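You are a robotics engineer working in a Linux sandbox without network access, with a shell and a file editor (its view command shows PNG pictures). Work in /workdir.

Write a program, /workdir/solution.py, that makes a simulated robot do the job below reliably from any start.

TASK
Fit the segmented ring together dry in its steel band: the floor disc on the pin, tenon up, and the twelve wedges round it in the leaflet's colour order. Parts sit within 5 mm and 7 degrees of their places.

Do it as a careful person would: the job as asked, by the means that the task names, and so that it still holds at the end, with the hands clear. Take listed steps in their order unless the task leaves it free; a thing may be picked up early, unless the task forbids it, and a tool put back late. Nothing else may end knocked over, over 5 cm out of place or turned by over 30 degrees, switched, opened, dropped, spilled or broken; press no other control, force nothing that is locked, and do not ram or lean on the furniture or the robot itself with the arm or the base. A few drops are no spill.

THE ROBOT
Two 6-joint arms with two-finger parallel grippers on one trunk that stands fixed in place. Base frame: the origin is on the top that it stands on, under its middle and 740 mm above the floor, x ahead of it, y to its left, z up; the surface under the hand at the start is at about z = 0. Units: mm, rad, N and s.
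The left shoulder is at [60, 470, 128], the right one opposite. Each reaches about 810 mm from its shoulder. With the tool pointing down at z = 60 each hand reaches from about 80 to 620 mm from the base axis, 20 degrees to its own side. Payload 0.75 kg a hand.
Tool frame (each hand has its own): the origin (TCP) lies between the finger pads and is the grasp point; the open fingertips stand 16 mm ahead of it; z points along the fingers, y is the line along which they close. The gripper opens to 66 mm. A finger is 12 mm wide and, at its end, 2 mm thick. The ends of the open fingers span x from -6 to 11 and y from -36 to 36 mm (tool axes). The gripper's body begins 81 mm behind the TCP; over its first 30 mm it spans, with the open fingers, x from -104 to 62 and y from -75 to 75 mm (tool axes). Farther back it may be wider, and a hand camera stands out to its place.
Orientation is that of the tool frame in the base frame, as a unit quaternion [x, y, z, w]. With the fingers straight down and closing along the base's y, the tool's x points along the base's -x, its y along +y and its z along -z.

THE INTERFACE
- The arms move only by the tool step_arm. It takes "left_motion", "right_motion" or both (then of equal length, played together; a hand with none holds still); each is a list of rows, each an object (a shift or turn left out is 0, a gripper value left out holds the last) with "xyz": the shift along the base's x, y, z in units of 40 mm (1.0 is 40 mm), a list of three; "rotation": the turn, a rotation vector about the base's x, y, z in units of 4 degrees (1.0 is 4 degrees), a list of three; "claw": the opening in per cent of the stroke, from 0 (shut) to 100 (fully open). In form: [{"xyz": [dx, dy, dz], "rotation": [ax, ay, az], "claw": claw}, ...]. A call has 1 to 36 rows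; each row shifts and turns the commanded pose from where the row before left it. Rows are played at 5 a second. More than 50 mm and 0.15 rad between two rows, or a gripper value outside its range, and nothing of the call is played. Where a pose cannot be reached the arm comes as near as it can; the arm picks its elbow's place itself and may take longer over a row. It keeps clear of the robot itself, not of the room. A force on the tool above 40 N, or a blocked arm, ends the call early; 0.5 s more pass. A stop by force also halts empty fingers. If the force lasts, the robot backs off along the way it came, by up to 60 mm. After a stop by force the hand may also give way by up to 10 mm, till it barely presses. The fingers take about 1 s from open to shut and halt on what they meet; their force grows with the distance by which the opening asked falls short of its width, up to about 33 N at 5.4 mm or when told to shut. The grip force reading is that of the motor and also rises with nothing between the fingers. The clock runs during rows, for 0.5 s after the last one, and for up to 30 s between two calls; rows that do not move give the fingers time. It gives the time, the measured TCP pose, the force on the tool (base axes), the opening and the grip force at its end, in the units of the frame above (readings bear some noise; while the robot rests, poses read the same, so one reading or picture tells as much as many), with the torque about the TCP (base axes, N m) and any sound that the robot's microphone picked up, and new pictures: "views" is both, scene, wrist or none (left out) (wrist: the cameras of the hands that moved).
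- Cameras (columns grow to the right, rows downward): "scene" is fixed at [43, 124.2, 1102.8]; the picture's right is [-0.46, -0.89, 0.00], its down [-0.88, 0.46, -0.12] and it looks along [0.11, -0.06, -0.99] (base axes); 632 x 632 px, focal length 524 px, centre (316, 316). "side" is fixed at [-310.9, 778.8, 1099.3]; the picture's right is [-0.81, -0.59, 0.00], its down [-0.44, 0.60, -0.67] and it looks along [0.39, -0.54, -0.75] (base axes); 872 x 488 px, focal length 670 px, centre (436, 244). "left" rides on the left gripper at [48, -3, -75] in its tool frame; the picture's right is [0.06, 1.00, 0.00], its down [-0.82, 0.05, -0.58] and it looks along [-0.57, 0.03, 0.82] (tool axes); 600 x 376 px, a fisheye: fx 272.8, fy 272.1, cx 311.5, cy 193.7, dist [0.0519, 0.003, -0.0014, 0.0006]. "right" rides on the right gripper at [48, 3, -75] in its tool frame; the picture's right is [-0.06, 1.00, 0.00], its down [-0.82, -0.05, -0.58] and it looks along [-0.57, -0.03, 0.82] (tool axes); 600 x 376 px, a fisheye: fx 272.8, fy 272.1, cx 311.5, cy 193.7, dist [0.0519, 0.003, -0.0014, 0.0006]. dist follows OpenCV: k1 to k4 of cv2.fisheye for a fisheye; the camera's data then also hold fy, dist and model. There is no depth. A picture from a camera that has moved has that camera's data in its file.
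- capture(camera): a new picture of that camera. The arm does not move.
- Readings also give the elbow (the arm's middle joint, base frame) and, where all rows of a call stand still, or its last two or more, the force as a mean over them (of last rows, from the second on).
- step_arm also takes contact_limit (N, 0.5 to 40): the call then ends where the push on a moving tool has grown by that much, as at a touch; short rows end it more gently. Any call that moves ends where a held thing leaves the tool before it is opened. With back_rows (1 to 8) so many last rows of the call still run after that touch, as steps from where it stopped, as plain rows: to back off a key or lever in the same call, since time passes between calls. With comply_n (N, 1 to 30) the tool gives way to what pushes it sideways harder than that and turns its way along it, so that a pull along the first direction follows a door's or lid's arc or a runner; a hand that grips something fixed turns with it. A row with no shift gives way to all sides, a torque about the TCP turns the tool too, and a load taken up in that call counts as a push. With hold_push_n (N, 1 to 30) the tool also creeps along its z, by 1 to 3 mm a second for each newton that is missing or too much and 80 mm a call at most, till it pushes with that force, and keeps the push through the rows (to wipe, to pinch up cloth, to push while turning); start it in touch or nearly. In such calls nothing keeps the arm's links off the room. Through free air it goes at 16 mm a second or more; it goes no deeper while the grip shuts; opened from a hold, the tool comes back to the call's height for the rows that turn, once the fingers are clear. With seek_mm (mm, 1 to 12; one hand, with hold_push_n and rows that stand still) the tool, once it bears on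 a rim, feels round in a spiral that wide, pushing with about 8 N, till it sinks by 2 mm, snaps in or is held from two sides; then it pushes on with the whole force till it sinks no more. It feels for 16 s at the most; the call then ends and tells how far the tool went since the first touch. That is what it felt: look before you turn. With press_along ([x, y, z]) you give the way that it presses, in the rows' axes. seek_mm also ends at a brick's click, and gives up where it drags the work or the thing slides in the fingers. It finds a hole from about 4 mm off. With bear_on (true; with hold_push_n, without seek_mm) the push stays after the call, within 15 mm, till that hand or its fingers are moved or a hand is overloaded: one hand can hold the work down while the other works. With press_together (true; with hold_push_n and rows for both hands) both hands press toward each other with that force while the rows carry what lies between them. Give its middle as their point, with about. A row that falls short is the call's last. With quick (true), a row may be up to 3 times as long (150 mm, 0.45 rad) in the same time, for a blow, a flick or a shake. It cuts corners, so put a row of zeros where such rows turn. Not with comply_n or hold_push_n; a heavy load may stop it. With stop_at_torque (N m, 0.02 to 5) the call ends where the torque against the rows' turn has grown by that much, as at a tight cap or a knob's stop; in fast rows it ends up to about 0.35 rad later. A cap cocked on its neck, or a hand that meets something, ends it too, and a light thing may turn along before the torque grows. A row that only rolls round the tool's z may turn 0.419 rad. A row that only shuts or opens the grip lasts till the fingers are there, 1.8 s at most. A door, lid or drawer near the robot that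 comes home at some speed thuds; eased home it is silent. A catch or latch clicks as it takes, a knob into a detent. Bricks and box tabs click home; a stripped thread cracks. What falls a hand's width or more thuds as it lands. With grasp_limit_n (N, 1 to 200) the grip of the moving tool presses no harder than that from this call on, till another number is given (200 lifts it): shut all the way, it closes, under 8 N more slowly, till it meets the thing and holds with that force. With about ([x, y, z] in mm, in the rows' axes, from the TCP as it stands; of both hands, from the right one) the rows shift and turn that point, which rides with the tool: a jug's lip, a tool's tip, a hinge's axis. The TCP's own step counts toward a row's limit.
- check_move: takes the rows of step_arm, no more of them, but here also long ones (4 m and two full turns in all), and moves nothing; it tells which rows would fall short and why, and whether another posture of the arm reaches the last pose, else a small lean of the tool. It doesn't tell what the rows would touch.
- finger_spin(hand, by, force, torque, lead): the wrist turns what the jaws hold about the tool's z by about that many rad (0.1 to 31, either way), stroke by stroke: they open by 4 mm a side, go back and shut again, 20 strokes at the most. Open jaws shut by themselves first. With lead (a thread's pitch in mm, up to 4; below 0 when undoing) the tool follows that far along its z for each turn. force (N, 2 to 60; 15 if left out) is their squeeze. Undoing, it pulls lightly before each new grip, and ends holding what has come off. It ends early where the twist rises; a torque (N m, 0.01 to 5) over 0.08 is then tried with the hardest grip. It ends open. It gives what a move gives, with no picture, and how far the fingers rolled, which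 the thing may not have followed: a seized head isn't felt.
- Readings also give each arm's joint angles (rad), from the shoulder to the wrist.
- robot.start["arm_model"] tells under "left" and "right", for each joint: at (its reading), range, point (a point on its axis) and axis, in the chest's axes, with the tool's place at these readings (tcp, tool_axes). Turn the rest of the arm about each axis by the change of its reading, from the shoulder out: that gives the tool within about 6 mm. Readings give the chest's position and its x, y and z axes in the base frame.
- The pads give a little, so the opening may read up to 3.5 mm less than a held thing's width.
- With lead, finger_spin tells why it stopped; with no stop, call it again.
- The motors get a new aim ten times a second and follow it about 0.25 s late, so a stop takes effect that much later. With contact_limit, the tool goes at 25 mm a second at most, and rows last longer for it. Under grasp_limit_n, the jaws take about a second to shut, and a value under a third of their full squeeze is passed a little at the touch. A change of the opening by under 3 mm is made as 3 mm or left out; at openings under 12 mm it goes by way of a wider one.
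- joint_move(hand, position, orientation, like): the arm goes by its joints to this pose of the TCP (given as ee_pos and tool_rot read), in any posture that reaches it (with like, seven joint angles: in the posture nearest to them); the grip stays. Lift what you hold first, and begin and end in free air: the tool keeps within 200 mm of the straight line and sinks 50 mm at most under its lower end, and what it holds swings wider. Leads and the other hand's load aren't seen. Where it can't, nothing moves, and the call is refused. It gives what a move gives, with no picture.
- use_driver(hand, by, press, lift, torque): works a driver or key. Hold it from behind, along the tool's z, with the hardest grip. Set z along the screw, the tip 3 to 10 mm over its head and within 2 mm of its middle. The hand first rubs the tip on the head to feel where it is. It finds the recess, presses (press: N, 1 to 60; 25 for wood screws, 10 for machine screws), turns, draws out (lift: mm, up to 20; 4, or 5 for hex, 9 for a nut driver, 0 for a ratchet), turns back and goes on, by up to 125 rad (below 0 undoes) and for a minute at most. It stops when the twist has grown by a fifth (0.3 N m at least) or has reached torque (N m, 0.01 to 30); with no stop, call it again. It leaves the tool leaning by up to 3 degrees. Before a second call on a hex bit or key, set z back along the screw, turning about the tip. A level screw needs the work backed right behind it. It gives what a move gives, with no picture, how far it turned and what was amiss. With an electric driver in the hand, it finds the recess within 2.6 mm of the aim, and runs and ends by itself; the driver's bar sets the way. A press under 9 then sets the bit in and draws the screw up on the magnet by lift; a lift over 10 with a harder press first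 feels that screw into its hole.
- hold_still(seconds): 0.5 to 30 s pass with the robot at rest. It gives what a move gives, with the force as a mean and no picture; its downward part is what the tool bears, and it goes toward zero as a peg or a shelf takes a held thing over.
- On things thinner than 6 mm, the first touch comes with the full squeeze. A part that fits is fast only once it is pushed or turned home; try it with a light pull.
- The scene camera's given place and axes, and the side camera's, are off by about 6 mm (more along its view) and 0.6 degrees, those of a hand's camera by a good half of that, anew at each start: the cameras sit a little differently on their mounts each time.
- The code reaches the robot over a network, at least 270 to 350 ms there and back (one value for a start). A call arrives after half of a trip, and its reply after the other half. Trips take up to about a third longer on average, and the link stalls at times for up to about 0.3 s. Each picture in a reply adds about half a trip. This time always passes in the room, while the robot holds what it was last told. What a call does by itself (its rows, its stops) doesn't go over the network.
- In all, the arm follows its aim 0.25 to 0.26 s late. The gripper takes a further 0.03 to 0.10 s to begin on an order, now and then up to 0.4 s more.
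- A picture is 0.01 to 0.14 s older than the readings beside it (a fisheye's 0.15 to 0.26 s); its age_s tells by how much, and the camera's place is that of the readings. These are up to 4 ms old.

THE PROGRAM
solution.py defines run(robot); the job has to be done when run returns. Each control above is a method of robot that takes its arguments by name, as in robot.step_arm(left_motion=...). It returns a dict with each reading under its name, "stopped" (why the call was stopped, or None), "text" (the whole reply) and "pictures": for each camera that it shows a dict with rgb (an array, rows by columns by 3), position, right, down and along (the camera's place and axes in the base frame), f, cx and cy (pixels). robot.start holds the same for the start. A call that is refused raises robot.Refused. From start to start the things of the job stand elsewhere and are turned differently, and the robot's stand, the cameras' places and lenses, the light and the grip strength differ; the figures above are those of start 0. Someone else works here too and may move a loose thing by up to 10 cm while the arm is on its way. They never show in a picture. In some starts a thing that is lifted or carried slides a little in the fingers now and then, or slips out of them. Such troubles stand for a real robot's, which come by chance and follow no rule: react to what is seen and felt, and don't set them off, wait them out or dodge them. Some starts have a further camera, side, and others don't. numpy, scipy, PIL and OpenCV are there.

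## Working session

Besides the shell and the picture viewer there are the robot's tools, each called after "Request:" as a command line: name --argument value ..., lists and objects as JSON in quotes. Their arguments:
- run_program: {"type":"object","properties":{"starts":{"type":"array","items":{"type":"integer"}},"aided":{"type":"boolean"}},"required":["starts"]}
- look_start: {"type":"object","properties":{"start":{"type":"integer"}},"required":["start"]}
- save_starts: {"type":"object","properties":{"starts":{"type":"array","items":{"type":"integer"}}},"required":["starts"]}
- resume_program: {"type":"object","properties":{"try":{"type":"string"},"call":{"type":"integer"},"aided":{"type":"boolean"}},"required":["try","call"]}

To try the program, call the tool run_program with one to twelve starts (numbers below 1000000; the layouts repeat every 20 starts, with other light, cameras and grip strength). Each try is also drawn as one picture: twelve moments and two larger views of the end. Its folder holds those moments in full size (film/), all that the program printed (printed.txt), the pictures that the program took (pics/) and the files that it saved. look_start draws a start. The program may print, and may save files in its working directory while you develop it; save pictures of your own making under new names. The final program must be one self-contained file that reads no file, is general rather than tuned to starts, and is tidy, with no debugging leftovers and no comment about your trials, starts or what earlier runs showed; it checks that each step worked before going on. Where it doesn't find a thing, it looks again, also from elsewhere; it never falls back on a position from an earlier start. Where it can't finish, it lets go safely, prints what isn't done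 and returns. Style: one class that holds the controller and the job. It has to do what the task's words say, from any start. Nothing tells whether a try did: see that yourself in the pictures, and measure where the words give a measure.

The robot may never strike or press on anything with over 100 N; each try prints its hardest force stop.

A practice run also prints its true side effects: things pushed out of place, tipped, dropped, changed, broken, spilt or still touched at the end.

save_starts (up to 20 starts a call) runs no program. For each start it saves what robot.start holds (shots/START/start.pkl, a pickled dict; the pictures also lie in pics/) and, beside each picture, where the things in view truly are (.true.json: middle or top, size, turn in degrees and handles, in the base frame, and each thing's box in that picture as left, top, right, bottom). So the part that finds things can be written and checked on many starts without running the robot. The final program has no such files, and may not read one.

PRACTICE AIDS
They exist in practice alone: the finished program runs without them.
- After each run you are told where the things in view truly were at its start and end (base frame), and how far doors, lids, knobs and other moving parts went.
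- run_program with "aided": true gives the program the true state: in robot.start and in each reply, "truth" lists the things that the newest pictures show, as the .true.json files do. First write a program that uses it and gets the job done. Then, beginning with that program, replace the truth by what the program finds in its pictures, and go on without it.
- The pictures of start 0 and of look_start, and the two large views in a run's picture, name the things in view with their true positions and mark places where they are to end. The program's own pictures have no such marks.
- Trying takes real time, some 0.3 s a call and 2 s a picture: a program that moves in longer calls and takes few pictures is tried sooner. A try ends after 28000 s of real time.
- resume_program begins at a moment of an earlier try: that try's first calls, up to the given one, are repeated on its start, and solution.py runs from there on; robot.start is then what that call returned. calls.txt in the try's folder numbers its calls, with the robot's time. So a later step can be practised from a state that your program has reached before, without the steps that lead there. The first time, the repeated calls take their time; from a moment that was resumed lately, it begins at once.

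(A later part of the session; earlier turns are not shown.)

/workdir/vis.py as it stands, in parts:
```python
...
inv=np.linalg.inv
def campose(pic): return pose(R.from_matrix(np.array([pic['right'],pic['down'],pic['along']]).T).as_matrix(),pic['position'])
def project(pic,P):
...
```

```bash
cd /workdir; mkdir -p src; cat > src/a_geo.py <<'E'
"""Fit the segmented ring together in its steel band.

The fixed cameras find the jig and the loose parts. Each hand then measures its
own errors against the jig, and every grasp and every placing is steered by
fitting the parts' known edges to the picture of that hand's camera.
Units are mm and rad; a pose is a 4 x 4 matrix.
"""
from types import SimpleNamespace as Record

import cv2
import numpy as np
from numpy.linalg import inv, norm
from scipy.spatial.transform import Rotation

DEG = np.pi / 180
X, Y, Z = np.eye(3)

# The jig. Its frame lies on the table under the pin, with x toward the band's clamp.
PLATE_RADIUS, FLOOR = 117.9, 17.6
BAND_RADIUS, BAND_TOP = 101.8, 26.0
SCREW_RADIUS, SCREW_ANGLES = 111.0, (60 * DEG, 180 * DEG, 300 * DEG)
# The parts. Their frames lie at their middles; a wedge's x points to its long face.
DISC_RADIUS, DISC_THICKNESS, TENON_RADIUS = 66.0, 10.0, 22.0
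LENGTH, WIDTH, HEIGHT = 51.4, 29.8, 24.0
RING_RADIUS = 82.0
# The leaflet's order, from the clamp on, anticlockwise as seen from above.
ORDER = ("maple", "walnut", "maple", "padauk") * 3
PITCH = 2 * np.pi / len(ORDER)

# Colours as log(red / green) and log(blue / green), less those of the table's mat.
TINTS = {"table": (0.0, 0.0), "maple": (0.31, -0.08), "padauk": (1.08, -0.19),
         "walnut": (0.51, -0.09), "plate": (0.01, 0.32), "grey": (0.18, 0.17)}
WOODS = ("maple", "walnut", "padauk")

# The hand, in its tool frame: the fingers' ends, and a finger's outline beside its pad.
TIP_X, TIP_Z = 3.5, 16.0
FINGER_OUTLINE = np.array([[13.0, 13.4, -9], [8.7, 0.1, 16], [-1.7, 0.0, 16], [-10.6, 2.45, -9]])
FULL_OPENING = 66.0
JOINTS = [0, 1, 3, 4, 5, 6]


# ---------------------------------------------------------------- poses

def turn(vector):
    return cv2.Rodrigues(np.asarray(vector, float))[0]


def turn_vector(matrix):
    return Rotation.from_matrix(matrix).as_rotvec()


def pose(place=(0, 0, 0), axes=np.eye(3)):
    result = np.eye(4)
    result[:3, :3], result[:3, 3] = axes, place
    return result


def level_pose(x, y, z, yaw=0.0):
    return pose((x, y, z), turn(Z * yaw))


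def twist(vector):
    return pose(vector[:3], turn(vector[3:]))


def untwist(matrix):
    return np.r_[matrix[:3, 3], turn_vector(matrix[:3, :3])]


def apply(matrix, points):
    return points @ matrix[:3, :3].T + matrix[:3, 3]


def raised(matrix, height):
    return pose(Z * height) @ matrix


def unit(vector):
    return vector / np.maximum(norm(vector, axis=-1, keepdims=True), 1e-9)


def wrap(angle):
    return (angle + np.pi) % (2 * np.pi) - np.pi


def yaw_of(matrix):
    return np.arctan2(matrix[1, 0] - matrix[0, 1], matrix[0, 0] + matrix[1, 1])


def lean_of(matrix):
    return np.arccos(min(1.0, abs(matrix[2, 2])))


def angle_about(axis, first, second):
    first, second = first - axis * (axis @ first), second - axis * (axis @ second)
    return np.arctan2(axis @ np.cross(first, second), first @ second)


def jacobian(function, at, steps):
    base = function(at)
    return np.array([(function(at + step) - base) / step.sum() for step in np.diag(steps)]).T


def spread(*deviations):
    """Covariance of a pose from deviations along x, y, z (mm) and about them (degrees)."""
    return np.diag(np.array(deviations) * [1, 1, 1, DEG, DEG, DEG]) ** 2


def carry_over(matrix):
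    """The map of small twists from a frame to the frame in which `matrix` is its pose."""
    axes, result = matrix[:3, :3], np.zeros((6, 6))
    result[:3, :3] = result[3:, 3:] = axes
    result[:3, 3:] = np.cross(matrix[:3, 3], axes.T).T
    return result


# ---------------------------------------------------------------- arm geometry

def read_chain(start, hand):
    model = start["arm_model"][hand]
    chest = pose(start["chest position"],
                 Rotation.from_matrix(np.array(start["chest axes"]).T).as_matrix())
    tool = chest @ pose(model["tcp"],
                        Rotation.from_matrix(np.array(model["tool_axes"]).T).as_matrix())
    points = apply(chest, np.array(model["point"])[JOINTS])
    return Record(at=np.array(model["at"])[JOINTS], limits=np.array(model["range"])[JOINTS],
                  points=points, axes=unit(np.array(model["axis"])[JOINTS] @ chest[:3, :3].T),
                  tool=tool, wrist=apply(inv(tool), points[4]))


def forward(chain, angles):
    result = np.eye(4)
    for point, axis, change in zip(chain.points, chain.axes, angles - chain.at):
        rotation = turn(axis * change)
        result = result @ pose(point - rotation @ point, rotation)
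    return result @ chain.tool


def solve_joints(chain, tool):
    """Joint angles (elbow up) for a tool pose, and the mm of reach that are left over."""
    axes = chain.axes
    shoulder, elbow, wrist = chain.points[[1, 2, 4]]
    upper, lower = elbow - shoulder, wrist - elbow
    goal = apply(tool, chain.wrist) - shoulder
    swing = angle_about(axes[0], np.cross(axes[1], Z), goal)
    goal = turn(-swing * axes[0]) @ goal
    cosine = (goal @ goal - upper @ upper - lower @ lower) / (2 * norm(upper) * norm(lower))
    bend = np.arccos(np.clip(cosine, -1, 0.999)) - angle_about(axes[2], upper, lower)
    lift = angle_about(axes[1], upper + turn(bend * axes[2]) @ lower, goal)
    forearm = turn(swing * axes[0]) @ turn(lift * axes[1]) @ turn(bend * axes[2])
    rest = forearm.T @ tool[:3, :3] @ chain.tool[:3, :3].T
    pointing = rest @ axes[5]
    nodded = angle_about(axes[4], axes[3], axes[5])
    nod = np.copysign(np.arccos(np.clip(axes[3] @ pointing, -1, 1)), nodded) - nodded
    roll = angle_about(axes[3], turn(nod * axes[4]) @ axes[5], pointing)
    rest = (turn(roll * axes[3]) @ turn(nod * axes[4])).T @ rest
    spin = angle_about(axes[5], axes[4], rest @ axes[4])
    angles = chain.at + [swing, lift, bend, roll, nod, spin]
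    angles[5] = wrap(angles[5])
    return angles, norm(upper) + norm(lower) - norm(goal)


def inverse(chain, tool):
    """As solve_joints, with the rounding of the arm's model taken out."""
    angles, spare = solve_joints(chain, tool)
    if spare > 1:
        angles = solve_joints(chain, tool @ inv(forward(chain, angles)) @ tool)[0]
    return angles, spare


# ---------------------------------------------------------------- shapes

SHORT = LENGTH / 2 - WIDTH * np.tan(PITCH / 2)
OUTLINE = np.array([[WIDTH / 2, -LENGTH / 2], [WIDTH / 2, LENGTH / 2],
                    [-WIDTH / 2, SHORT], [-WIDTH / 2, -SHORT]])
CORNERS = np.array([[x, y, z] for z in (-HEIGHT / 2, HEIGHT / 2) for x, y in OUTLINE])
FACES = [(0, 1, 5, 4), (1, 2, 6, 5), (2, 3, 7, 6), (3, 0, 4, 7), (3, 2, 1, 0), (4, 5, 6, 7)]
NORMALS = unit(np.array([np.cross(CORNERS[b] - CORNERS[a], CORNERS[c] - CORNERS[b])
                         for a, b, c, _ in FACES]))
OFFSETS = np.array([normal @ CORNERS[face[0]] for normal, face in zip(NORMALS, FACES)])
WEDGE_EDGES = [(sorted(set(FACES[i]) & set(FACES[j])), i, j) for i in range(6) for j in range(i)
               if len(set(FACES[i]) & set(FACES[j])) == 2]
# The ways a wedge can lie: flat, on its long face, on its short face, on an end.
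RESTS = [pose(Z * OFFSETS[face], turn(axis * angle_about(axis, NORMALS[face], -Z)))
         for face, axis in ((4, Y), (0, Y), (2, Y), (1, unit(np.cross(NORMALS[1], Z))))]
DISC_TOP = DISC_THICKNESS - HEIGHT / 2


def directions(count):
    angles = np.arange(count) * 2 * np.pi / count
    return np.stack([np.cos(angles), np.sin(angles), 0 * angles], 1)


def drum(radius, bottom, top):
    return np.vstack([directions(24), -Z, Z]), np.r_[np.full(24, radius), -bottom, top]


def solids(kind, placed):
    """The convex pieces of a part, each as the normals and offsets of its faces."""
    pieces = [(NORMALS, OFFSETS)]
    if kind == "disc":
        pieces = [drum(DISC_RADIUS, -HEIGHT / 2, DISC_TOP), drum(TENON_RADIUS, 0, HEIGHT / 2)]
    elif kind == "jig":
        pieces = [drum(PLATE_RADIUS, 0, FLOOR)]
    return [(normals @ placed[:3, :3].T, offsets + normals @ placed[:3, :3].T @ placed[:3, 3])
            for normals, offsets in pieces]


def hidden(eye, points, pieces, margin=0.0):
    """Which points lie behind one of the convex pieces, as seen from the eye."""
    result = np.zeros(len(points), bool)
    for normals, offsets in pieces:
        rate = (points - eye) @ normals.T
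        share = (offsets + margin - normals @ eye) / np.where(np.abs(rate) < 1e-9, 1e-9, rate)
        enter = np.where(rate < 0, share, 0).max(1)
        result |= (enter < np.where(rate >= 0, share, 9).min(1)) & (enter < 0.98)
    return result


# An edge is a set of points with their tangents, the way out of the shape at each,
# and its look: (kind, colour), with the kinds outline, crease, ridge and finger.

def line_edge(first, second, outward, look, count):
    shares = np.linspace(0.1, 0.9, count)[:, None]
    return Record(points=first + shares * (second - first), look=look,
                  tangents=np.tile(unit(second - first), (count, 1)),
                  outward=np.tile(outward, (count, 1)))


def arc_edge(radius, height, look, count, keep=slice(None)):
    outward = directions(count)[keep]
    return Record(points=outward * radius + Z * height, tangents=np.cross(Z, outward),
                  outward=outward, look=look)


def moved_edge(edge, matrix, keep=slice(None)):
    return Record(points=apply(matrix, edge.points[keep]), look=edge.look,
                  tangents=edge.tangents[keep] @ matrix[:3, :3].T,
                  outward=edge.outward[keep] @ matrix[:3, :3].T)


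def wedge_edges(colour, eye, up=Z, top_only=False):
    """A wedge's outline as seen from the eye, and the creases round its bright top."""
    facing = (NORMALS @ eye - OFFSETS) / norm(eye)
    top = np.argmax(NORMALS @ up)
    edges = []
    for (a, b), first, second in WEDGE_EDGES:
        if facing[first] < facing[second]:
            first, second = second, first
        if facing[first] < 0.12 or (top_only and top not in (first, second)):
            continue
        look = ("outline", colour)
        if facing[second] > 0.01:
            if facing[second] < 0.12 or top not in (first, second):
                continue
            first, look = top, ("crease", colour)
        outward = (CORNERS[a] + CORNERS[b]) / 2 - CORNERS[list(FACES[first])].mean(0)
        count = int(norm(CORNERS[a] - CORNERS[b]) / 2.5)
        edges.append(line_edge(CORNERS[a], CORNERS[b], unit(outward), look, count))
    return edges


def disc_edges(eye, top_only=False):
    rim = directions(120) @ eye - DISC_RADIUS
    tenon = directions(48) @ eye - TENON_RADIUS
    edges = [arc_edge(DISC_RADIUS, DISC_TOP, ("outline", "walnut"), 120, rim < 0),
             arc_edge(DISC_RADIUS, DISC_TOP, ("crease", "walnut"), 120, rim > 25),
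             arc_edge(TENON_RADIUS, HEIGHT / 2, ("crease", "walnut"), 48, tenon > 8)]
    if not top_only:
        edges.append(arc_edge(DISC_RADIUS, -HEIGHT / 2, ("outline", "walnut"), 120, rim > 5))
    return edges


def part_edges(kind, eye, up=Z, top_only=False):
    return disc_edges(eye, top_only) if kind == "disc" else wedge_edges(kind, eye, up, top_only)


def jig_edges():
    return [arc_edge(BAND_RADIUS, BAND_TOP, ("ridge", None), 240),
            arc_edge(PLATE_RADIUS, FLOOR, ("outline", "plate"), 240)]


def finger_edges(opening):
    edges = []
    for side in (1, -1):
        corners = (FINGER_OUTLINE + Y * opening / 2) * [1, side, 1]
        for first, second, outward in zip(corners, corners[1:], (X, -side * Y, -side * Y)):
            edges.append(line_edge(first, second, outward, ("finger", None), 12))
    return edges

E
cat > src/b_vis.py <<'E'

# ---------------------------------------------------------------- pictures

def camera_pose(picture):
    axes = np.array([picture["right"], picture["down"], picture["along"]]).T
    return pose(picture["position"], Rotation.from_matrix(axes).as_matrix())


def make_view(picture, balance=None):
    """A picture with its colours taken relative to the mat's, and the robot masked out."""
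    rgb = picture["rgb"].astype(np.float32)
    logs = np.log(cv2.GaussianBlur(rgb, (0, 0), 0.8) + 8)
    tint = np.dstack([logs[..., 0] - logs[..., 1], logs[..., 2] - logs[..., 1], logs[..., 1]])
    mat = (tint[..., 0] < -0.07) & (tint[..., 1] < -0.08) & (tint[..., 2] > 4.0)
    if mat.sum() > 3000:
        balance = np.median(tint[mat], 0)
    elif balance is None:
        balance = np.float32([-0.16, -0.22, 5.0])
    tint -= balance
    dark = ((np.abs(tint[..., 0] - 0.19) < 0.13) & (np.abs(tint[..., 1] - 0.15) < 0.13)
            & (tint[..., 2] < -0.6)).astype(np.uint8)
    dark = cv2.morphologyEx(dark, cv2.MORPH_OPEN, np.ones((5, 5), np.uint8))
    near_dark = cv2.dilate(dark, cv2.getStructuringElement(cv2.MORPH_ELLIPSE, (7, 7)))
    return Record(rgb=rgb, tint=tint, balance=balance, dark=dark.astype(np.float32),
                  free=1 - near_dark.astype(np.float32), pose=camera_pose(picture),
                  focal=np.array([picture["f"], picture.get("fy", picture["f"])]),
                  centre=np.array([picture["cx"], picture["cy"]]),
                  fisheye=picture["dist"] if picture.get("model") == "fisheye" else None)


def fisheye_gain(view, angle):
    k1, k2, k3, k4 = view.fisheye
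    square = angle * angle
    return 1 + square * (k1 + square * (k2 + square * (k3 + square * k4)))


def project(view, points):
    """Pixels of points that are given in the camera's frame."""
    if view.fisheye is None:
        return points[..., :2] / np.maximum(points[..., 2:], 1e-3) * view.focal + view.centre
    angle = np.arctan2(norm(points[..., :2], axis=-1, keepdims=True), points[..., 2:])
    return unit(points[..., :2]) * angle * fisheye_gain(view, angle) * view.focal + view.centre


def drop_to(view, pixels, height):
    """Where the rays through these pixels meet the level plane at that height."""
    plane = (pixels - view.centre) / view.focal
    radius = norm(plane, axis=-1, keepdims=True)
    angle = np.arctan(radius)
    if view.fisheye is not None:
        for _ in range(8):
            angle = radius / fisheye_gain(view, angle)
    rays = np.concatenate([unit(plane) * np.sin(angle), np.cos(angle)], -1) @ view.pose[:3, :3].T
    eye = view.pose[:3, 3]
    return eye + rays * (height - eye[2]) / np.minimum(rays[..., 2:], -1e-3)


def sample(image, pixels):
    pixels = np.clip(pixels, -9, 9999).astype(np.float32)
    return cv2.remap(image, pixels[..., 0], pixels[..., 1], cv2.INTER_LINEAR)


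def likeness(tint):
    """For each known colour, how likely it is at each pixel."""
    distances = np.array([(tint[..., 0] - a) ** 2 + (tint[..., 1] - b) ** 2
                          for a, b in TINTS.values()])
    odds = np.exp((distances.min(0) - distances) / 0.02)
    return dict(zip(TINTS, odds / odds.sum(0)))


def plan_view(view, middle, half, step, height):
    """The colours on a level square, indexed by x then y, and which of it is in sight."""
    offsets = np.arange(-half, half + step / 2, step)
    x, y = np.meshgrid(middle[0] + offsets, middle[1] + offsets, indexing="ij")
    points = np.dstack([x, y, np.full_like(x, height)])
    pixels = project(view, apply(inv(view.pose), points))
    tint = sample(view.tint, pixels)
    seen = sample(1 - view.dark, pixels) > 0.9
    return Record(points=points, tint=tint, seen=seen, like=likeness(tint))


# ---------------------------------------------------------------- fitting edges

def search_across(view, pixels, normals, reach, look):
    """How far along each normal the picture shows an edge of that look, and how clearly."""
    kind, colour = look
    steps = np.arange(-reach - 4, reach + 4.01, 0.5)
    path = pixels[:, None] + steps[None, :, None] * normals[:, None]
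    side = np.stack([-normals[:, 1], normals[:, 0]], 1)[:, None]
    rgb = sum(sample(view.rgb, path + shift * side) for shift in (-1, 0, 1)) / 3

    def at(values, shift):
        return values[:, 8 + shift:values.shape[1] - 8 + shift]

    free = sample(view.free, path) > 0.99
    usable = at(free, -3) & at(free, 0) & at(free, 3)
    rise = at(rgb, 2) + at(rgb, 1) - at(rgb, -1) - at(rgb, -2)
    brightness = at(rgb, 0).mean(2) + 30
    if kind == "finger":
        dark = sample(view.dark, path)
        strength, usable = rise.mean(2), at(dark, -7) * (1 - at(dark, 5))
        score = np.clip(strength / 60, 0, 1)
    else:
        like = likeness(sample(view.tint, path))
        if kind == "ridge":
            white = rgb.min(2)
            strength = sum(at(white, shift) for shift in range(-2, 3)) / 5
            score = (at(white, 0) - np.maximum(at(white, 7), at(white, -7))) / 40
            score *= at(like["grey"] + like["plate"], 0)
        elif kind == "crease":
            strength = -rise.mean(2)
            score = 4 * strength / brightness * at(like[colour], -5) * at(like[colour], 4)
        else:
            strength = norm(rise, axis=2)
            contrast = strength / brightness
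            score = (np.minimum(2.5 * contrast, 1 + 0.1 * contrast)
                     * (at(like[colour], -6) - at(like[colour], 6)))
    peak = (strength >= np.roll(strength, 1, 1)) & (strength > np.roll(strength, -1, 1))
    peak[:, [0, -1]] = False
    steps = steps[8:-8]
    score = np.clip(score, 0, 1.5) * peak * usable * np.exp(-0.5 * (steps / reach) ** 2)
    best, rows = np.clip(score.argmax(1), 1, len(steps) - 2), np.arange(len(pixels))
    before, top, after = (strength[rows, best + shift] for shift in (-1, 0, 1))
    fine = np.clip((before - after) / np.minimum(before - 2 * top + after, -1e-6), -2, 2)
    clarity = np.minimum(score[rows, best], 1)
    return steps[best] + fine / 4, clarity * (clarity > 0.2)


def match_edges(view, in_camera, edges, reach):
    """Rows of a model point, its pixel as found, the edge's normal there and a weight."""
    rows = [np.zeros((0, 8))]
    size = np.array(view.rgb.shape[1::-1])
    for look in sorted({edge.look for edge in edges}, key=str):
        points, tangents, outward = (
            np.vstack([getattr(edge, name) for edge in edges if edge.look == look])
            for name in ("points", "tangents", "outward"))
        pixels = project(view, apply(in_camera, points))
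        along = project(view, apply(in_camera, points + tangents / 2)) - pixels
        out = project(view, apply(in_camera, points + outward / 2)) - pixels
        normals = unit(along[:, ::-1] * [1, -1])
        normals *= np.where((out * normals).sum(1) < 0, -1, 1)[:, None]
        keep = ((pixels > 3) & (pixels < size - 4)).all(1)
        if look[0] != "finger" and keep.any():
            keep &= sample(view.free, pixels[None])[0] > 0.99
        if keep.any():
            pixels, normals = pixels[keep], normals[keep]
            shifts, weights = search_across(view, pixels, normals, reach, look)
            rows.append(np.c_[points[keep], pixels + shifts[:, None] * normals, normals, weights])
    return np.vstack(rows)


def fit_edges(view, guess, edges_for, covariance, reaches, others=()):
    """Refine a thing's pose till its edges lie on those of the picture.

    edges_for(eye) gives the edges in the thing's frame; `others` are solids that may hide
    them. The result tells how many points agree, and which share of those in sight that is.
    """
    to_camera, prior = inv(view.pose) @ guess, inv(covariance)
    change, eye = np.zeros(6), view.pose[:3, 3]
    for reach in reaches:
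        placed = guess @ twist(change)
        edges = [moved_edge(edge, np.eye(4), ~hidden(eye, apply(placed, edge.points), others, 0.7))
                 for edge in edges_for(apply(inv(placed), eye))]
        rows = match_edges(view, to_camera @ twist(change), edges, reach)

        def misses(trial):
            pixels = project(view, apply(to_camera @ twist(trial), rows[:, :3]))
            return ((pixels - rows[:, 3:5]) * rows[:, 5:7]).sum(1)

        for narrowing in (2, 3, 4, 5):
            miss, slopes = misses(change), jacobian(misses, change, [1e-2] * 3 + [1e-4] * 3)
            scale = max(reach / narrowing, 0.7)
            weights = rows[:, 7] / (1 + (miss / scale) ** 2) ** 2 / (1.5 * scale) ** 2
            information = slopes.T @ (slopes * weights[:, None]) + prior
            change -= np.linalg.solve(information, slopes.T @ (weights * miss) + prior @ change)
    agreeing = int(((np.abs(misses(change)) < 1.2) & (rows[:, 7] > 0)).sum())
    return Record(pose=guess @ twist(change), change=change, covariance=inv(information),
                  count=agreeing, share=agreeing / max(len(rows), 1))


# ---------------------------------------------------------------- finding things

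def find_plate(view):
    """The middle of the jig's blue plate, or None."""
    plan = plan_view(view, (330, 0), 440, 4, FLOOR)
    blue = np.where(plan.seen, plan.like["plate"], 0.5).astype(np.float32)
    radii = np.hypot(*np.mgrid[-140:141:4, -140:141:4])
    inside, round_it = radii < PLATE_RADIUS - 4, (radii > PLATE_RADIUS + 4) & (radii < 140)
    kernel = inside / inside.sum() - round_it / round_it.sum()
    scores = cv2.filter2D(blue, -1, kernel.astype(np.float32))
    best = np.unravel_index(scores.argmax(), scores.shape)
    return plan.points[best][:2] if scores[best] > 0.4 else None


def shadow(eye, points, middle, step, size):
    """The patch that a convex set of points hides on the level plane through `middle`."""
    flat = eye + (points - eye) * (middle[2] - eye[2]) / (points[:, 2:] - eye[2])
    cells = ((flat - middle)[:, [1, 0]] / step + size // 2) * 16
    patch = np.zeros((size, size), np.uint8)
    cv2.fillConvexPoly(patch, cv2.convexHull(np.round(cells).astype(np.int32)), 255, cv2.LINE_AA, 4)
    return cv2.blur(patch.astype(np.float32) / 255, (2, 2), anchor=(0, 0)) if False else patch / np.float32(255)


def match_shape(view, kind, middle, ground, rests, slack):
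    """The best pose of a part near `middle` by its patch of colour, with a score up to 1."""
    disc = kind == "disc"
    step, half = (2.5, 95) if disc else (1.25, 50)
    middle = np.array([middle[0], middle[1], ground + HEIGHT / 2])
    plan = plan_view(view, middle, half + step * np.ceil(slack / step), step, middle[2])
    wood = np.where(plan.seen, plan.like["walnut" if disc else kind], 0.45).astype(np.float32)
    size = int(round(2 * half / step)) + 1
    points = CORNERS
    if disc:
        points = np.vstack([directions(32) * DISC_RADIUS + Z * z for z in (-HEIGHT / 2, DISC_TOP)])
    best = Record(score=-1.0)
    for rest in rests:
        for yaw in [0] if disc else np.arange(0, 360, 10) * DEG:
            placed = level_pose(middle[0], middle[1], ground, yaw) @ RESTS[rest]
            patch = shadow(view.pose[:3, 3], apply(placed, points), middle, step, size)
            inside = cv2.erode(patch, cv2.getStructuringElement(cv2.MORPH_CROSS, (2, 2)))
            inside = patch
            round_it = cv2.dilate(patch, cv2.getStructuringElement(cv2.MORPH_ELLIPSE, (7, 7))) - patch
            kernel = inside / inside.sum() - round_it / round_it.sum()
            scores = cv2.matchTemplate(wood, kernel, cv2.TM_CCORR)
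            row, column = np.unravel_index(scores.argmax(), scores.shape)
            if scores[row, column] - 0.04 * (rest > 0) > best.score:
                window = np.s_[row:row + size, column:column + size]
                placed[:2, 3] += plan.points[window][size // 2, size // 2, :2] - middle[:2]
                best = Record(score=scores[row, column] - 0.04 * (rest > 0), pose=placed, rest=rest,
                              kind=kind, window=window, inside=inside, round_it=round_it)
    seen = plan.seen[best.window]
    bare = (plan.like["table"] + plan.like["plate"])[best.window]
    best.seen = np.average(seen, weights=best.inside)
    best.bare = np.average(bare, weights=best.round_it * seen + 1e-9)
    return best


def colour_blobs(view, colour, height):
    """The middles and areas, on a level plane, of the picture's patches of one wood."""
    mask = ((likeness(view.tint)[colour] > 0.5) & (view.dark == 0)).astype(np.uint8)
    mask = cv2.morphologyEx(mask, cv2.MORPH_OPEN, np.ones((4, 4), np.uint8))
    for contour in cv2.findContours(mask, cv2.RETR_LIST, cv2.CHAIN_APPROX_NONE)[0]:
        outline = drop_to(view, contour[:, 0].astype(float), height)[:, :2]
        moments = cv2.moments(outline.astype(np.float32))
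        if moments["m00"] > 250:
            yield np.array([moments["m10"], moments["m01"]]) / moments["m00"], moments["m00"], outline

E
sed -i 's/    return cv2.blur(patch.astype.*/    return patch \/ np.float32(255)/; /inside = cv2.erode(patch/d' src/b_vis.py
cat > t_scene.py <<'E'
import pickle,json,time
exec(open('src/a_geo.py').read()+open('src/b_vis.py').read())
np.set_printoptions(precision=1,suppress=True,linewidth=200)
plates={}
for i in range(20):
    s=pickle.load(open(f'shots/{i}/start.pkl','rb')); t0=time.time()
    v=make_view(s['pictures']['scene']); c=find_plate(v)
    f=fit_edges(v,level_pose(*c,0),lambda e:jig_edges(),spread(8,8,12,.5,.5,.01),(5,3,2))
    plates[i]=f.pose[:2,3]
    T=[t for t in json.load(open(f'shots/{i}/pics/000_scene.true.json'))['things'] if 'wedge' in t['name'] or 'disc' in t['name']]
    out=[];fp=[]
    for col in WOODS:
        for m,a,o in colour_blobs(v,col,12):
            if not(-30<m[0]<720 and abs(m[1])<600) or a>20000: continue
            kind='disc' if col=='walnut' and a>6000 else col
            b=match_shape(v,kind,m,0,[0] if kind=='disc' else range(4),12)
            d=[norm(b.pose[:2,3]-t['centre'][:2]) for t in T]; k=int(np.argmin(d))
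            if d[k]<32 and col in T[k]['name']:
                ye=wrap(yaw_of(b.pose)-(T[k]['yaw']+90)*DEG)/DEG
                if b.seen>0.9 and (b.rest or (abs(ye)>15 and kind!='disc') or b.score<0.6): fp.append(('BAD',kind,b.rest,int(ye),round(float(b.score),2)))
                out.append((b.score,b.bare,d[k]))
            elif b.score>0.45 and b.bare>0.3: fp.append((kind,m.astype(int),int(a),round(float(b.score),2),round(float(b.bare),2),round(float(b.seen),2)))
    out=np.array(out)
    print(i,f.pose[:3,3],f.count,round(f.share,2),len(out),'score',np.round(np.percentile(out[:,0],[0,50])*100),'bare',np.round(out[:,1].min()*100),'d',np.round(np.percentile(out[:,2],[50,100])),fp,round(time.time()-t0,1))
pickle.dump(plates,open('tmp/plates.pkl','wb'))
E
python3 t_scene.py | sed 's/array//g'
```

```text
0 [314.8  67.   -2. ] 431 0.9 13 score [31. 52.] bare 18.0 d [ 5. 12.] [('BAD', 'maple', 0, 0, 0.52), ('BAD', 'maple', 0, 0, 0.43), ('BAD', 'maple', 0, 2, 0.59), ('BAD', 'maple', 3, 77, 0.48), ('BAD', 'maple', 0, 5, 0.41), ('BAD', 'walnut', 3, 78, 0.54), ('BAD', 'walnut', 0, 0, 0.56), ('BAD', 'padauk', 1, 3, 0.75), ('BAD', 'padauk', 3, 75, 0.78)] 3.6
1 [ 339.3 -182.    -0.7] 290 0.65 13 score [32. 65.] bare 45.0 d [18. 21.] [('BAD', 'maple', 0, 2, 0.54), ('BAD', 'walnut', 3, 83, 0.6), ('BAD', 'walnut', 0, -3, 0.59), ('BAD', 'walnut', 0, 8, 0.58), ('BAD', 'padauk', 3, 112, 0.32)] 3.2
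2 [359.1   2.6  -2. ] 335 0.89 11 score [42. 69.] bare 49.0 d [19. 21.] [('BAD', 'maple', 0, 2, 0.42), ('BAD', 'maple', 0, 4, 0.47)] 2.3
3 [322.1  67.9  -1.1] 419 0.9 10 score [43. 63.] bare 30.0 d [15. 19.] [('BAD', 'maple', 3, -178, 0.43), ('BAD', 'walnut', 3, 79, 0.63), ('BAD', 'walnut', 0, 9, 0.57), ('BAD', 'padauk', 1, 178, 0.77), ('BAD', 'padauk', 3, -173, 0.48)] 3.1
4 [358.5  81.4  -8.3] 395 0.89 12 score [40. 64.] bare 22.0 d [14. 18.] [('maple', ([285, 571]), 1725, 0.52, 0.53, 1.0), ('BAD', 'walnut', 3, -105, 0.57), ('BAD', 'walnut', 0, -2, 0.57), ('BAD', 'walnut', 3, 80, 0.54), ('BAD', 'disc', 0, -36, 0.58), ('BAD', 'padauk', 3, 76, 0.77), ('BAD', 'padauk', 3, 63, 0.75)] 2.4
5 [328.4  22.5   8.2] 449 0.94 13 score [44. 69.] bare 41.0 d [24. 25.] [('BAD', 'maple', 0, 3, 0.44), ('BAD', 'walnut', 0, -2, 0.58), ('BAD', 'walnut', 1, -6, 0.58)] 3.5
6 [299.4  79.5  -1.4] 355 0.91 11 score [24. 65.] bare 21.0 d [13. 21.] [('BAD', 'maple', 3, 175, 0.24), ('BAD', 'walnut', 3, 85, 0.61), ('BAD', 'walnut', 3, -97, 0.39), ('BAD', 'walnut', 3, -18, 0.6), ('BAD', 'padauk', 3, -115, 0.78)] 3.4
7 [353.9 -19.5  17.7] 306 0.75 13 score [37. 60.] bare 20.0 d [15. 26.] [('BAD', 'maple', 0, 1, 0.52), ('BAD', 'maple', 0, -3, 0.53), ('BAD', 'maple', 0, -70, 0.46), ('BAD', 'maple', 0, 0, 0.59), ('BAD', 'walnut', 3, 78, 0.54), ('BAD', 'walnut', 3, 72, 0.6), ('BAD', 'padauk', 3, 82, 0.73)] 2.8
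8 [309.6  75.7  -1.2] 426 0.93 10 score [17. 63.] bare 23.0 d [ 6. 17.] [('BAD', 'maple', 0, 139, 0.17), ('BAD', 'walnut', 3, 78, 0.57), ('BAD', 'walnut', 0, 2, 0.6), ('BAD', 'padauk', 3, -96, 0.76)] 3.3
9 [360.2 -39.9   0.9] 448 0.93 10 score [35. 62.] bare 42.0 d [12. 19.] [('BAD', 'maple', 0, -112, 0.35), ('BAD', 'walnut', 0, 0, 0.59), ('BAD', 'walnut', 1, 2, 0.58), ('BAD', 'walnut', 3, 177, 0.49)] 2.4
10 [318.4  -3.6  19. ] 437 0.91 8 score [38. 58.] bare 41.0 d [30. 31.] [('maple', ([267, 407]), 1940, 0.63, 0.68, 1.0), ('maple', ([296, 268]), 1732, 0.65, 0.71, 1.0), ('BAD', 'walnut', 0, 1, 0.58), ('BAD', 'walnut', 0, -2, 0.58), ('walnut', ([ 425, -195]), 1364, 0.6, 0.84, 1.0), ('BAD', 'padauk', 1, 180, 0.58), ('padauk', ([438, 140]), 1480, 0.78, 0.47, 1.0)] 3.0
11 [310.3 -36.8  -7.5] 414 0.91 12 score [44. 63.] bare 12.0 d [ 7. 11.] [('BAD', 'maple', 3, -109, 0.44), ('BAD', 'walnut', 1, 0, 0.63), ('BAD', 'walnut', 3, 79, 0.6), ('BAD', 'walnut', 3, 72, 0.62), ('BAD', 'padauk', 3, 79, 0.73)] 3.2
12 [371.3  45.8   7.3] 446 0.93 12 score [51. 65.] bare 45.0 d [30. 32.] [('BAD', 'maple', 0, -178, 0.51), ('BAD', 'walnut', 0, -6, 0.57), ('BAD', 'walnut', 0, 6, 0.55), ('BAD', 'walnut', 0, -12, 0.59)] 3.1
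13 [318.9 -27.1   0. ] 309 0.76 12 score [36. 61.] bare 35.0 d [12. 20.] [('BAD', 'maple', 0, -3, 0.58), ('BAD', 'maple', 0, -8, 0.55), ('BAD', 'maple', 3, 11, 0.36), ('BAD', 'walnut', 3, 80, 0.58), ('BAD', 'walnut', 3, 79, 0.61), ('BAD', 'padauk', 3, -124, 0.43)] 3.6
14 [258.7  23.4  -6.6] 307 0.72 13 score [36. 64.] bare 27.0 d [5. 8.] [('BAD', 'maple', 0, 4, 0.54), ('BAD', 'maple', 0, 2, 0.59), ('BAD', 'maple', 3, 0, 0.36), ('maple', ([300, 578]), 2409, 0.5, 0.45, 1.0), ('BAD', 'walnut', 3, -103, 0.61), ('BAD', 'walnut', 3, 78, 0.6), ('BAD', 'walnut', 0, -7, 0.57), ('BAD', 'padauk', 3, 81, 0.78), ('BAD', 'padauk', 3, -104, 0.75)] 2.9
15 [349.1 -31.9   3. ] 364 0.91 12 score [35. 62.] bare 44.0 d [ 8. 19.] [('BAD', 'maple', 0, 2, 0.59), ('BAD', 'maple', 0, 149, 0.48)] 3.0
16 [265.3  19.4 -11.4] 440 0.92 13 score [53. 67.] bare 39.0 d [4. 8.] [('maple', ([409, 561]), 2309, 0.5, 0.49, 1.0), ('BAD', 'walnut', 3, 72, 0.55), ('BAD', 'walnut', 0, 8, 0.56), ('BAD', 'walnut', 0, 4, 0.59)] 3.3
17 [367.2   6.5   6.1] 370 0.84 12 score [37. 64.] bare 48.0 d [19. 22.] [('BAD', 'maple', 3, 165, 0.42), ('BAD', 'walnut', 0, 0, 0.59), ('BAD', 'disc', 0, -180, 0.46)] 2.9
18 [317.7  84.3   4.7] 453 0.94 13 score [54. 60.] bare 19.0 d [18. 21.] [('BAD', 'maple', 0, 6, 0.59), ('BAD', 'maple', 0, 0, 0.55), ('BAD', 'maple', 0, 2, 0.6), ('BAD', 'maple', 0, -2, 0.6), ('BAD', 'walnut', 3, -102, 0.55), ('BAD', 'walnut', 3, -106, 0.54), ('BAD', 'walnut', 3, 72, 0.55), ('BAD', 'padauk', 3, 63, 0.73), ('BAD', 'padauk', 3, -114, 0.78)] 2.8
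19 [352.   71.4   4.9] 440 0.92 12 score [50. 55.] bare 8.0 d [5. 8.] [('BAD', 'maple', 0, 0, 0.58), ('BAD', 'maple', 0, 4, 0.57), ('BAD', 'maple', 0, 4, 0.53), ('BAD', 'maple', 0, -1, 0.5), ('BAD', 'maple', 0, -9, 0.54), ('BAD', 'maple', 0, 4, 0.6), ('BAD', 'walnut', 3, -112, 0.53), ('BAD', 'walnut', 3, -105, 0.53), ('BAD', 'walnut', 0, -12, 0.5), ('BAD', 'padauk', 3, 77, 0.76), ('BAD', 'padauk', 3, 76, 0.77)] 2.9
```

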